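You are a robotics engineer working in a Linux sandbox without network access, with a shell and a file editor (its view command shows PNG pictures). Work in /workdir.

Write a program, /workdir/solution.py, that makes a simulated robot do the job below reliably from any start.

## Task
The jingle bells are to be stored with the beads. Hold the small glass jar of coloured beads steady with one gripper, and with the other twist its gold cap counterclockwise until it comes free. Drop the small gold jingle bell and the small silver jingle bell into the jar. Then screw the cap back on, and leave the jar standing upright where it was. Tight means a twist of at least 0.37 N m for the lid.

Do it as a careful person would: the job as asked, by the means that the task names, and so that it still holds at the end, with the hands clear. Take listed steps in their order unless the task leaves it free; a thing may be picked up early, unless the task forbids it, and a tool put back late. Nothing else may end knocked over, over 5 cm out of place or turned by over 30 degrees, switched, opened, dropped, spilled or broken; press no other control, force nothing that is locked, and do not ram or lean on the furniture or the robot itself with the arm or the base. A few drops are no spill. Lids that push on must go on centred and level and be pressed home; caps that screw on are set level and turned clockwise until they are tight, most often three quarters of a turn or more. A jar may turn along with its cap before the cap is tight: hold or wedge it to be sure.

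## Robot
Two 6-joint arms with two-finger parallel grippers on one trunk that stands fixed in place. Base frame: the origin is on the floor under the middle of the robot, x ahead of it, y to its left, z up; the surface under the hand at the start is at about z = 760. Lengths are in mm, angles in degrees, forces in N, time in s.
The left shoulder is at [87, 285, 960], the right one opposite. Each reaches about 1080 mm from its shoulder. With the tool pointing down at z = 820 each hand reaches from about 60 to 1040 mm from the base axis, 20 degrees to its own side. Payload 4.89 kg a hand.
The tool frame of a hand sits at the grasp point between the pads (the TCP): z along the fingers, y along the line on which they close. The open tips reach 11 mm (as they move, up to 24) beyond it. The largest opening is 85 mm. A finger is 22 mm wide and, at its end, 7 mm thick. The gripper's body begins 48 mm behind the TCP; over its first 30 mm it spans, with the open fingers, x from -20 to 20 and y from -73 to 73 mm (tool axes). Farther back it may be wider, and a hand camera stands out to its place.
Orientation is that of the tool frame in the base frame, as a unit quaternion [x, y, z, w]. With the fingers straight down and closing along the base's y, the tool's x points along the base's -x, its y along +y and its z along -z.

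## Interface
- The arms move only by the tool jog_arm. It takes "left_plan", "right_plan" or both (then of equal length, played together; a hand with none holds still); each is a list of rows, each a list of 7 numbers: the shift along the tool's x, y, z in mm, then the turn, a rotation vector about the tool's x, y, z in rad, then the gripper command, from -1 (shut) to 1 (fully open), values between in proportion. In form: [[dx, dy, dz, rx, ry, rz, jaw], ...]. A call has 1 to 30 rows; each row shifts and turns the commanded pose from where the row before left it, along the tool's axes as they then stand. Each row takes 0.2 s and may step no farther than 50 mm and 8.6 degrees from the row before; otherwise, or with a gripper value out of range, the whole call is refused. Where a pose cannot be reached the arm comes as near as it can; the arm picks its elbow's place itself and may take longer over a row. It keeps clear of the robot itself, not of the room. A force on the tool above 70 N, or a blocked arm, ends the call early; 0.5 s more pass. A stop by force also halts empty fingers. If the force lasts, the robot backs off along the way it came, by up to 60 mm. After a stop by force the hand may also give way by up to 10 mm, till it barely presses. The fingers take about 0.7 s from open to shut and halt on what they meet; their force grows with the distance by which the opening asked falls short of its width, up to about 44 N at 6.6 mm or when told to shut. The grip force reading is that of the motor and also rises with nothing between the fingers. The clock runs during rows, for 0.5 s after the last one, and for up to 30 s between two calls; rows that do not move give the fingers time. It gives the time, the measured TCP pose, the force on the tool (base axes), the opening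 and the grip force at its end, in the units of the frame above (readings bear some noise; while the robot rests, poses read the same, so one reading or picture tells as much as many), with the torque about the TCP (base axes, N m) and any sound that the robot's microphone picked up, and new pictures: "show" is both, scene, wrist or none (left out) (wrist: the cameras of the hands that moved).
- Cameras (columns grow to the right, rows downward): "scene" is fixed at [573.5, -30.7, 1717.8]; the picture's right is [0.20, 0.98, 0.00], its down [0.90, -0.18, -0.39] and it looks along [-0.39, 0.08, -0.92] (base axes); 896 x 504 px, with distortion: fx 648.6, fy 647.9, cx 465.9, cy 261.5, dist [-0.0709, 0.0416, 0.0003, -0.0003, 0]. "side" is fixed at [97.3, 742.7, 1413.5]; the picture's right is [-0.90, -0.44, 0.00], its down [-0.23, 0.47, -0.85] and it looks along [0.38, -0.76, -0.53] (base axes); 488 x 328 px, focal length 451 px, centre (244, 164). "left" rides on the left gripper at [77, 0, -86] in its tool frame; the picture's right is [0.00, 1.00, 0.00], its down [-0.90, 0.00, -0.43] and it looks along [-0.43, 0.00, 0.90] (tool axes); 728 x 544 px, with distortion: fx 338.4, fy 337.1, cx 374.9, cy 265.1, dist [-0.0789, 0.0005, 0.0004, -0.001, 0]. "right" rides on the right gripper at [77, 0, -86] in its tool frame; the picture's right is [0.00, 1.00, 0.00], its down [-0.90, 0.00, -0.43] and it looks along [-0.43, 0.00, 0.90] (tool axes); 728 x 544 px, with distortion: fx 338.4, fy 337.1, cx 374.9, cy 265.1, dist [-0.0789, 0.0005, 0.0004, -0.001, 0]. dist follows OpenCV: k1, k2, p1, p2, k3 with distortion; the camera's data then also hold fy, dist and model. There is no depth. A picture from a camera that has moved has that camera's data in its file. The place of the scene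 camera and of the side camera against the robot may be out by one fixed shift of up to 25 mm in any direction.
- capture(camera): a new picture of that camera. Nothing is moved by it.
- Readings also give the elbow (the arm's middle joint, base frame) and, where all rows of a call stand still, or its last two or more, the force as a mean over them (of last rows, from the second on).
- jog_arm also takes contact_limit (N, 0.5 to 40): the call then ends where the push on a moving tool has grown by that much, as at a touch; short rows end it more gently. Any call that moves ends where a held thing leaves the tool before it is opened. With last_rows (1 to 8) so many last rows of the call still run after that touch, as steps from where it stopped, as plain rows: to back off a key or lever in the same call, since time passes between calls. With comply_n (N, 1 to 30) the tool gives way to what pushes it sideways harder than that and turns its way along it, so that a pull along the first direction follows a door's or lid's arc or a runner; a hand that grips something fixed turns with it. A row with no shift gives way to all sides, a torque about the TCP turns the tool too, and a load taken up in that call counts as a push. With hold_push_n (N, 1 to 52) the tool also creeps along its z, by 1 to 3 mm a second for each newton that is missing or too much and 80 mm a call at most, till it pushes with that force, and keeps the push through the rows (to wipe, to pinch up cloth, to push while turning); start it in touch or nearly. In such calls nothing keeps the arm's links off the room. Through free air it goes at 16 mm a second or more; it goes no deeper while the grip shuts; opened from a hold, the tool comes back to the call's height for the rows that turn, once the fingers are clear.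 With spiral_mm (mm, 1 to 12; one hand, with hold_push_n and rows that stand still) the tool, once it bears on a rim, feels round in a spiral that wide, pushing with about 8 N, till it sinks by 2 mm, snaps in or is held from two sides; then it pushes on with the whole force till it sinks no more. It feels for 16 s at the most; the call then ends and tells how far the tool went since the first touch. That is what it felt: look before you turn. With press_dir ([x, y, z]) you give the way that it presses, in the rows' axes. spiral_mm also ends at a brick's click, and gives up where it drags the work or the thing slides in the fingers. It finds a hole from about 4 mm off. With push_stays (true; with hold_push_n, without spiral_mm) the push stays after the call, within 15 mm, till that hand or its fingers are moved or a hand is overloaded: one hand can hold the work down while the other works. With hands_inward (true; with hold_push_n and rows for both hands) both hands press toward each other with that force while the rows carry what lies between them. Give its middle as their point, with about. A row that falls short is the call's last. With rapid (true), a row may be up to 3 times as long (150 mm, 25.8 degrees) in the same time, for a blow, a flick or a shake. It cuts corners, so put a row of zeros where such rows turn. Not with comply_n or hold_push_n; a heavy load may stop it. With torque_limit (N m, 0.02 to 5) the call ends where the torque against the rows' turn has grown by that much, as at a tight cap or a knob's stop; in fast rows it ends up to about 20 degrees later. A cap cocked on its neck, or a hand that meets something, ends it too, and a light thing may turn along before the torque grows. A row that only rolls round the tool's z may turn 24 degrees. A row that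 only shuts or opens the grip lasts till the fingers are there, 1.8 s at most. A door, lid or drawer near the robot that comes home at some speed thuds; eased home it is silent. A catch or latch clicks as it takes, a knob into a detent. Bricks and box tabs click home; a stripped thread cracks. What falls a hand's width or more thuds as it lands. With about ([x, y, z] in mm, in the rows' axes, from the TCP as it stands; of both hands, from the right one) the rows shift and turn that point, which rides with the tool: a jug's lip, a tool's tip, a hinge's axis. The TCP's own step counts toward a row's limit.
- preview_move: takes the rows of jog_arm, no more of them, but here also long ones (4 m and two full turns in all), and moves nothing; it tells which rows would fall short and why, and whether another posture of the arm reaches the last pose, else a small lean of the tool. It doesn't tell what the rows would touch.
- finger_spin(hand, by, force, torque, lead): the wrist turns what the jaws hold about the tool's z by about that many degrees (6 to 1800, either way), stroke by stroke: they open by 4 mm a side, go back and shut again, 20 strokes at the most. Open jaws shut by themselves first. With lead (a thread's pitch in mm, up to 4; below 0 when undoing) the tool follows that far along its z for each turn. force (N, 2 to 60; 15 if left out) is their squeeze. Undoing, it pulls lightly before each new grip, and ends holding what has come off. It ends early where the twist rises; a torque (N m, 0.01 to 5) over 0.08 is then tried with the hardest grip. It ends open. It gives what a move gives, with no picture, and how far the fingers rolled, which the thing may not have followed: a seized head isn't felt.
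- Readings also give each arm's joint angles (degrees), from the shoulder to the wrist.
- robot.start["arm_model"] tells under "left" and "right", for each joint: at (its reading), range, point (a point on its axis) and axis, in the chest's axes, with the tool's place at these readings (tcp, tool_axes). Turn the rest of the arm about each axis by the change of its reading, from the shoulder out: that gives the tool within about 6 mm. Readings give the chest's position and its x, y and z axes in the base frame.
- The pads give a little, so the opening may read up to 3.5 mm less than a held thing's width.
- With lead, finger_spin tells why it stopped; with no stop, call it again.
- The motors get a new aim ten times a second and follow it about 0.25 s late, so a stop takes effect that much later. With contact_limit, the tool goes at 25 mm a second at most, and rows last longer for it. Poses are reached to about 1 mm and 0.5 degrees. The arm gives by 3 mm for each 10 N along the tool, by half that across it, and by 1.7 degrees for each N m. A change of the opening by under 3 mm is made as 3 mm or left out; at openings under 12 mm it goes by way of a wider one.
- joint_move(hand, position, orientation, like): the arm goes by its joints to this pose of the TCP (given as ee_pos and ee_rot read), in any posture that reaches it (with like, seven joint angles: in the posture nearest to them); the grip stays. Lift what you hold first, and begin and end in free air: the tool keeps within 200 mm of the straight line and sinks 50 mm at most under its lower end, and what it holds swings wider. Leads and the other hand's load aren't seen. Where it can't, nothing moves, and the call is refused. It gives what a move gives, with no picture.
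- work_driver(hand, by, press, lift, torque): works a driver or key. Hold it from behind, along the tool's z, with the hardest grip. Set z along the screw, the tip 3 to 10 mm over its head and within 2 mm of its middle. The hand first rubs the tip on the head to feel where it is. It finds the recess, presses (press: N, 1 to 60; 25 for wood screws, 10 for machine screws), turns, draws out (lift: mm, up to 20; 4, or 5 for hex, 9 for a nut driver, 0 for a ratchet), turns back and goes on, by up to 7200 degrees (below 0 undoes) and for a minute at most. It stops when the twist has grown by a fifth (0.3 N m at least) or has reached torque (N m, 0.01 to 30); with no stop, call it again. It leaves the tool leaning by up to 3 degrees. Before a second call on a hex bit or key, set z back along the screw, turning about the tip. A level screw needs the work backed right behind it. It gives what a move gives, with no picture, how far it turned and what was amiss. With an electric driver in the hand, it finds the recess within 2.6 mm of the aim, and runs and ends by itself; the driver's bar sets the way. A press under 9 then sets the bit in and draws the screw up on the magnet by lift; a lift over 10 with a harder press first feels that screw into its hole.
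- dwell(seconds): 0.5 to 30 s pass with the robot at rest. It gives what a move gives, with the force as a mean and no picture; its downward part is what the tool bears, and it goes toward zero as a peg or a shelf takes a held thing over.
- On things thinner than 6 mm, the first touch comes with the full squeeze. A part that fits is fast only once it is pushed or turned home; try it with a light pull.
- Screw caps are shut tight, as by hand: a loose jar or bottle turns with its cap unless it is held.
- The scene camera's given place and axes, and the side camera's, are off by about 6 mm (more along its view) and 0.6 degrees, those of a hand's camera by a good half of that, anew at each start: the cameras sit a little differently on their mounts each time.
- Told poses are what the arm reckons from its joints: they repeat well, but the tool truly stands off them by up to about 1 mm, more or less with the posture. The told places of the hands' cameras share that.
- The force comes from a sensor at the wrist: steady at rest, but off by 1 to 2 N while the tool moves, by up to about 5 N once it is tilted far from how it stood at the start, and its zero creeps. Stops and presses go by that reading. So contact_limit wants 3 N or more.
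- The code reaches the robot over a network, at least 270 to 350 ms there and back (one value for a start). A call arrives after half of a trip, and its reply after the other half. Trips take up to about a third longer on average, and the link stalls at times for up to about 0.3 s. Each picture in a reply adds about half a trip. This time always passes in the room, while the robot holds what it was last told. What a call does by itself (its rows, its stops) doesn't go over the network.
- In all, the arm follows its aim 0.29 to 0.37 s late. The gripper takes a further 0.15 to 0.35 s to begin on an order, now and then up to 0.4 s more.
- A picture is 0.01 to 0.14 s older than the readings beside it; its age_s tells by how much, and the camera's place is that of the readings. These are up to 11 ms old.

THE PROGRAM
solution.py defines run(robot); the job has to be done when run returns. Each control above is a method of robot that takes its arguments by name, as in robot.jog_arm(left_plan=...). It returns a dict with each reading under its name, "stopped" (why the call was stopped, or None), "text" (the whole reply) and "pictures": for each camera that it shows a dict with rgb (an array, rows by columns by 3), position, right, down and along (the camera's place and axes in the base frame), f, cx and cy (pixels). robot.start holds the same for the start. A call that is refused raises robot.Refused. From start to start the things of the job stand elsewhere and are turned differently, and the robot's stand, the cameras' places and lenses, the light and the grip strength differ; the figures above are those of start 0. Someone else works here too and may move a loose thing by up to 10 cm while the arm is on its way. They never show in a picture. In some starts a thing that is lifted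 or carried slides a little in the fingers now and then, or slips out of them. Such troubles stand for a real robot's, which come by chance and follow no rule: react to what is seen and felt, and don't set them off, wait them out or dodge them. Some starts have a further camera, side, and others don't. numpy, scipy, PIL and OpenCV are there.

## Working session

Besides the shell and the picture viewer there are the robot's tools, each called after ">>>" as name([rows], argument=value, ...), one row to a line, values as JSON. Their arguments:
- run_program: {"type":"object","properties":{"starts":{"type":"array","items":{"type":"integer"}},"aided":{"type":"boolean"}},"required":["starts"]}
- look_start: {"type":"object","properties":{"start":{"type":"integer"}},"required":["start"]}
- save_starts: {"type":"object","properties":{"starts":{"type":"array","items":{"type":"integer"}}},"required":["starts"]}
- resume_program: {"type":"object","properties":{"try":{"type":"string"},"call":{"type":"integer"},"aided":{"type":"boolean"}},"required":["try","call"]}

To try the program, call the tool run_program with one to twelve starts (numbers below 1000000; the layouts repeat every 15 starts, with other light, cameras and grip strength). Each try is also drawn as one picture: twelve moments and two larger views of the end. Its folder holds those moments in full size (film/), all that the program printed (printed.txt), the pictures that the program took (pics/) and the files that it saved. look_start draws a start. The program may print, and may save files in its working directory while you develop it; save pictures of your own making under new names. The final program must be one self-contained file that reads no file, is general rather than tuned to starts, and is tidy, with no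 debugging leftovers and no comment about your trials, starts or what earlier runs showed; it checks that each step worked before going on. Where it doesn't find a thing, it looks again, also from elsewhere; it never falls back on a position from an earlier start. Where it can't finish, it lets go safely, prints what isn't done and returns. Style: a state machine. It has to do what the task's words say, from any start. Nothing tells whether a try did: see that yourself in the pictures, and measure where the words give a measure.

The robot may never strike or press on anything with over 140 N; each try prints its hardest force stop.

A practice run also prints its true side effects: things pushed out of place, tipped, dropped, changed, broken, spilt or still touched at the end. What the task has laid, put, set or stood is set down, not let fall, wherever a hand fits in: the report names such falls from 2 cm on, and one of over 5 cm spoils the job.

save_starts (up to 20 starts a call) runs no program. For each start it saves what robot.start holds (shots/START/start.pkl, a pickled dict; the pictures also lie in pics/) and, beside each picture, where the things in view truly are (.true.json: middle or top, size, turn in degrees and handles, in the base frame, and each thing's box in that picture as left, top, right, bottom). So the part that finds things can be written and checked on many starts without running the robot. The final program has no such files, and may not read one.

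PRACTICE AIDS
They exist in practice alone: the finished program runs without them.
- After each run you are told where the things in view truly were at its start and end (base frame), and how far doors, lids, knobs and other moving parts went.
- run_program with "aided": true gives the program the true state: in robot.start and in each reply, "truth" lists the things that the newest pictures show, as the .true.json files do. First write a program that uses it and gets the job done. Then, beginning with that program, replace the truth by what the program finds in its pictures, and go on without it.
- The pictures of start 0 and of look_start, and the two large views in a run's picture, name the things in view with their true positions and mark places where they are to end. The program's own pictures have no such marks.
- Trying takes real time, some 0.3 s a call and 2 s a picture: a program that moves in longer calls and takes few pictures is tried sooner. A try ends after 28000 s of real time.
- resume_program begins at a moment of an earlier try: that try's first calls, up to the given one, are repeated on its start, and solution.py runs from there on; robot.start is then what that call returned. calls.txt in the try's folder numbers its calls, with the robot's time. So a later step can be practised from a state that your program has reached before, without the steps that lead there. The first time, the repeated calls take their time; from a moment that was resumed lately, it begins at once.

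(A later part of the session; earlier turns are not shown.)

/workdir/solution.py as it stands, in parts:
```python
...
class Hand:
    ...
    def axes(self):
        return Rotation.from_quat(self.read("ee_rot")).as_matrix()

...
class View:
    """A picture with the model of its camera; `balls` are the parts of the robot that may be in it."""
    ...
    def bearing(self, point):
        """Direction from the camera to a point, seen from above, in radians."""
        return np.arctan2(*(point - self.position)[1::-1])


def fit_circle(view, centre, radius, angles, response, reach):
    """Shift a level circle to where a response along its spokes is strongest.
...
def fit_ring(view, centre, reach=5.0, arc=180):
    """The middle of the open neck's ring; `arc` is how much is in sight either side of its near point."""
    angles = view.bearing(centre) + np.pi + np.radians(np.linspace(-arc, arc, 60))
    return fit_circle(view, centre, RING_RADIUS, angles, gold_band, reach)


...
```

View /workdir/tmp/m149.png

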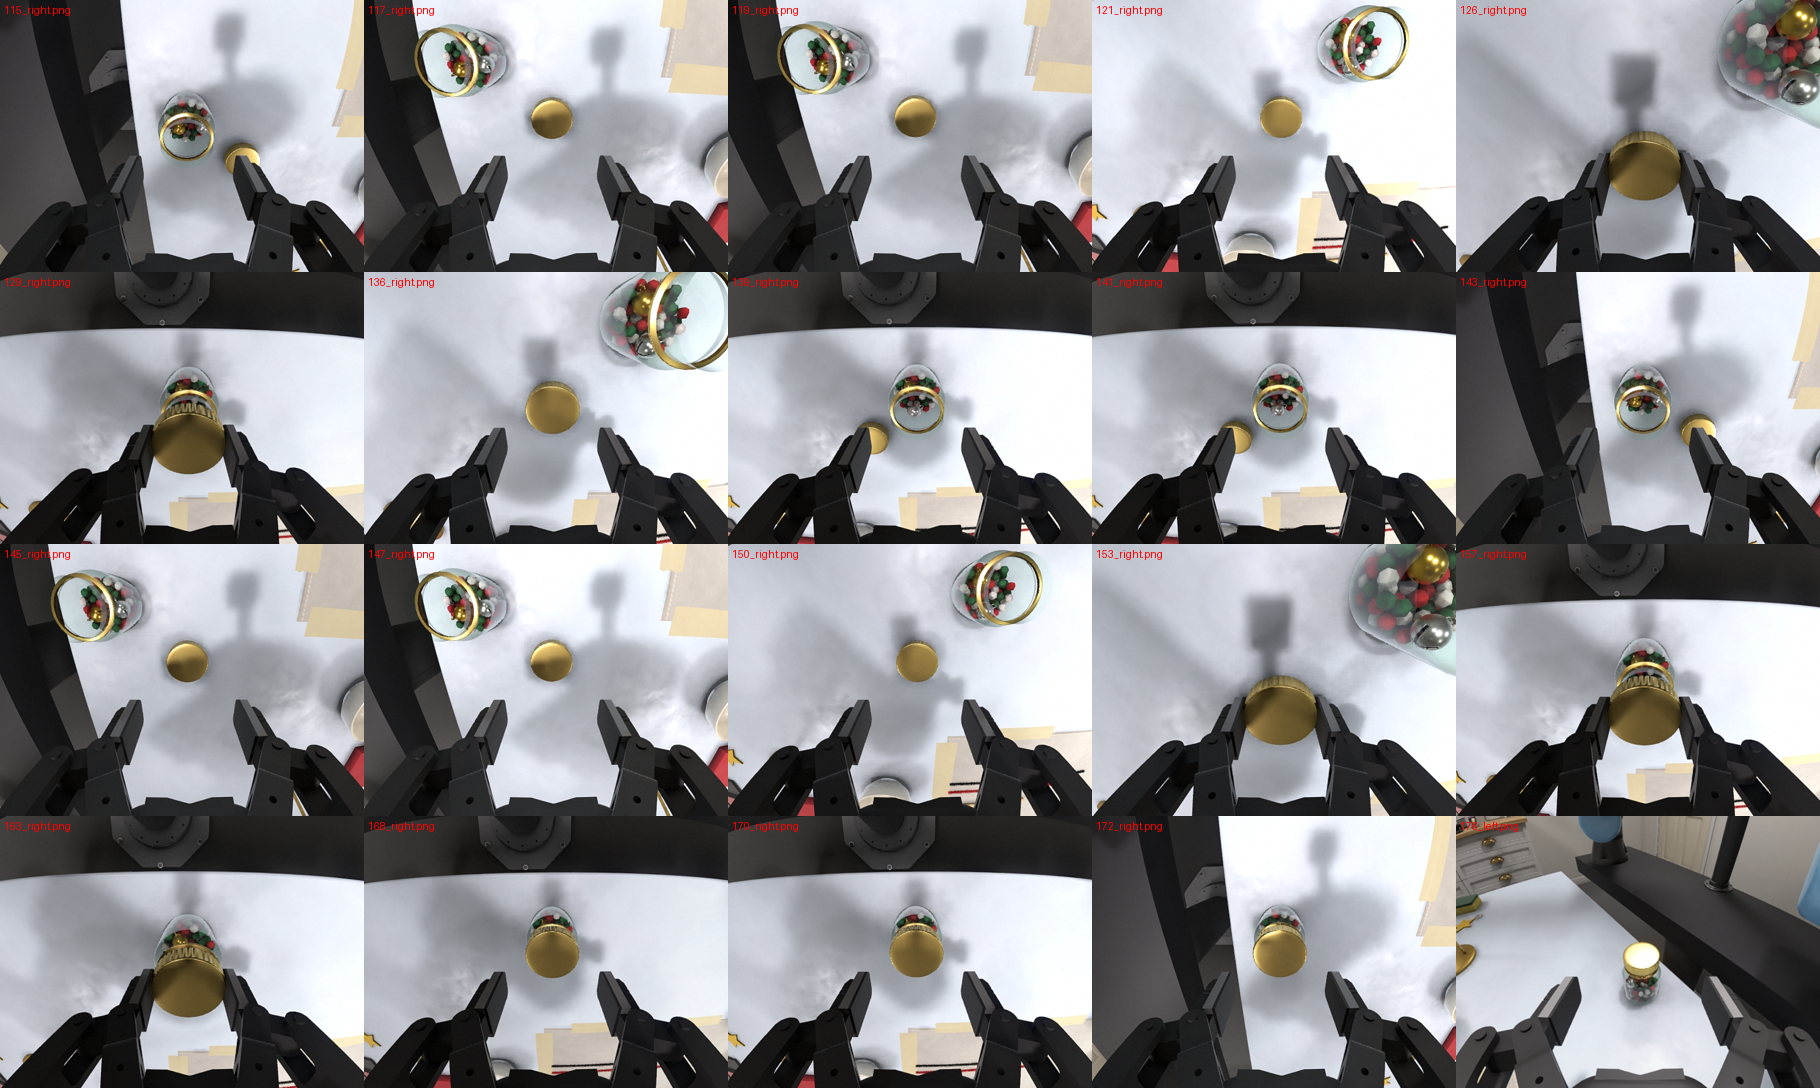

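```bash
cd /workdir && cat runs/034_start149/pics/129_right.json | head -c 700; echo; python3 - <<'E'
import json, numpy as np, sys
from PIL import Image
sys.path.insert(0,'/workdir')
import solution as S
def load(n):
    p=json.load(open(f'runs/034_start149/pics/{n}_right.json')); p['rgb']=np.array(Image.open(f'runs/034_start149/pics/{n}_right.png').convert('RGB')); return p
for n in (126,129,153,157,163):
    p=load(n); v=S.View(p,np.zeros((0,4)))
    cam=np.array([[0,1,0],[-.9035,0,-.4286],[-.4286,0,.9035]])
    R=v.axes.T@cam
    tcp=v.position-R@np.array([77,0,-86.])
    c=tcp+S.CAP_GRIP*R[:,2]
    arc=v.bearing(c)+np.radians(np.linspace(-60,60,30))
    place,sh=S.fit_circle(v,c,S.CAP_RADIUS,arc,S.gold_edge,7.0)
    ring,share=S.fit_ring(v,np.r_[tcp[:2],S.RING_HEIGHT],arc=60)
    print(n,tcp.round(1),((place-c)@R[:,:2]).round(2),round(sh,2),(ring[:2]-tcp[:2]).round(1),round(share,2))
E
rm -rf __pycache__; md5sum solution.py tmp/final_v2.py
```

```text
{"position": [236.4, 126.7, 970.2], "right": [-0.0092, 0.9999, -0.0047], "down": [0.9052, 0.0103, 0.4247], "along": [0.4248, -0.0003, -0.9053], "f": 338.4, "cx": 374.9, "cy": 265.1, "fy": 337.1, "dist": [-0.0789, 0.0005, 0.0004, -0.001, 0], "model": "radial", "age_s": 0.109}
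126 [394.1  58.2 783.4] [-2.84  0.64] 0.97 [-1.5  3.5] 0.0
129 [313.  127.  883.9] [-4.67  0.66] 0.87 [-0.8  1. ] 1.0
153 [393.2  59.9 782.9] [-3.61  0.71] 0.97 [-1.5  2.5] 0.0
157 [313.  126.7 883. ] [-4.12  0.72] 0.97 [-0.8  1.5] 1.0
163 [313.2 127.3 862.1] [-4.13  0.68] 0.97 [-1.3  0.8] 0.87
4fbdfa9a1323678279f4bc565dda8c4c  solution.py
4fbdfa9a1323678279f4bc565dda8c4c  tmp/final_v2.py
```

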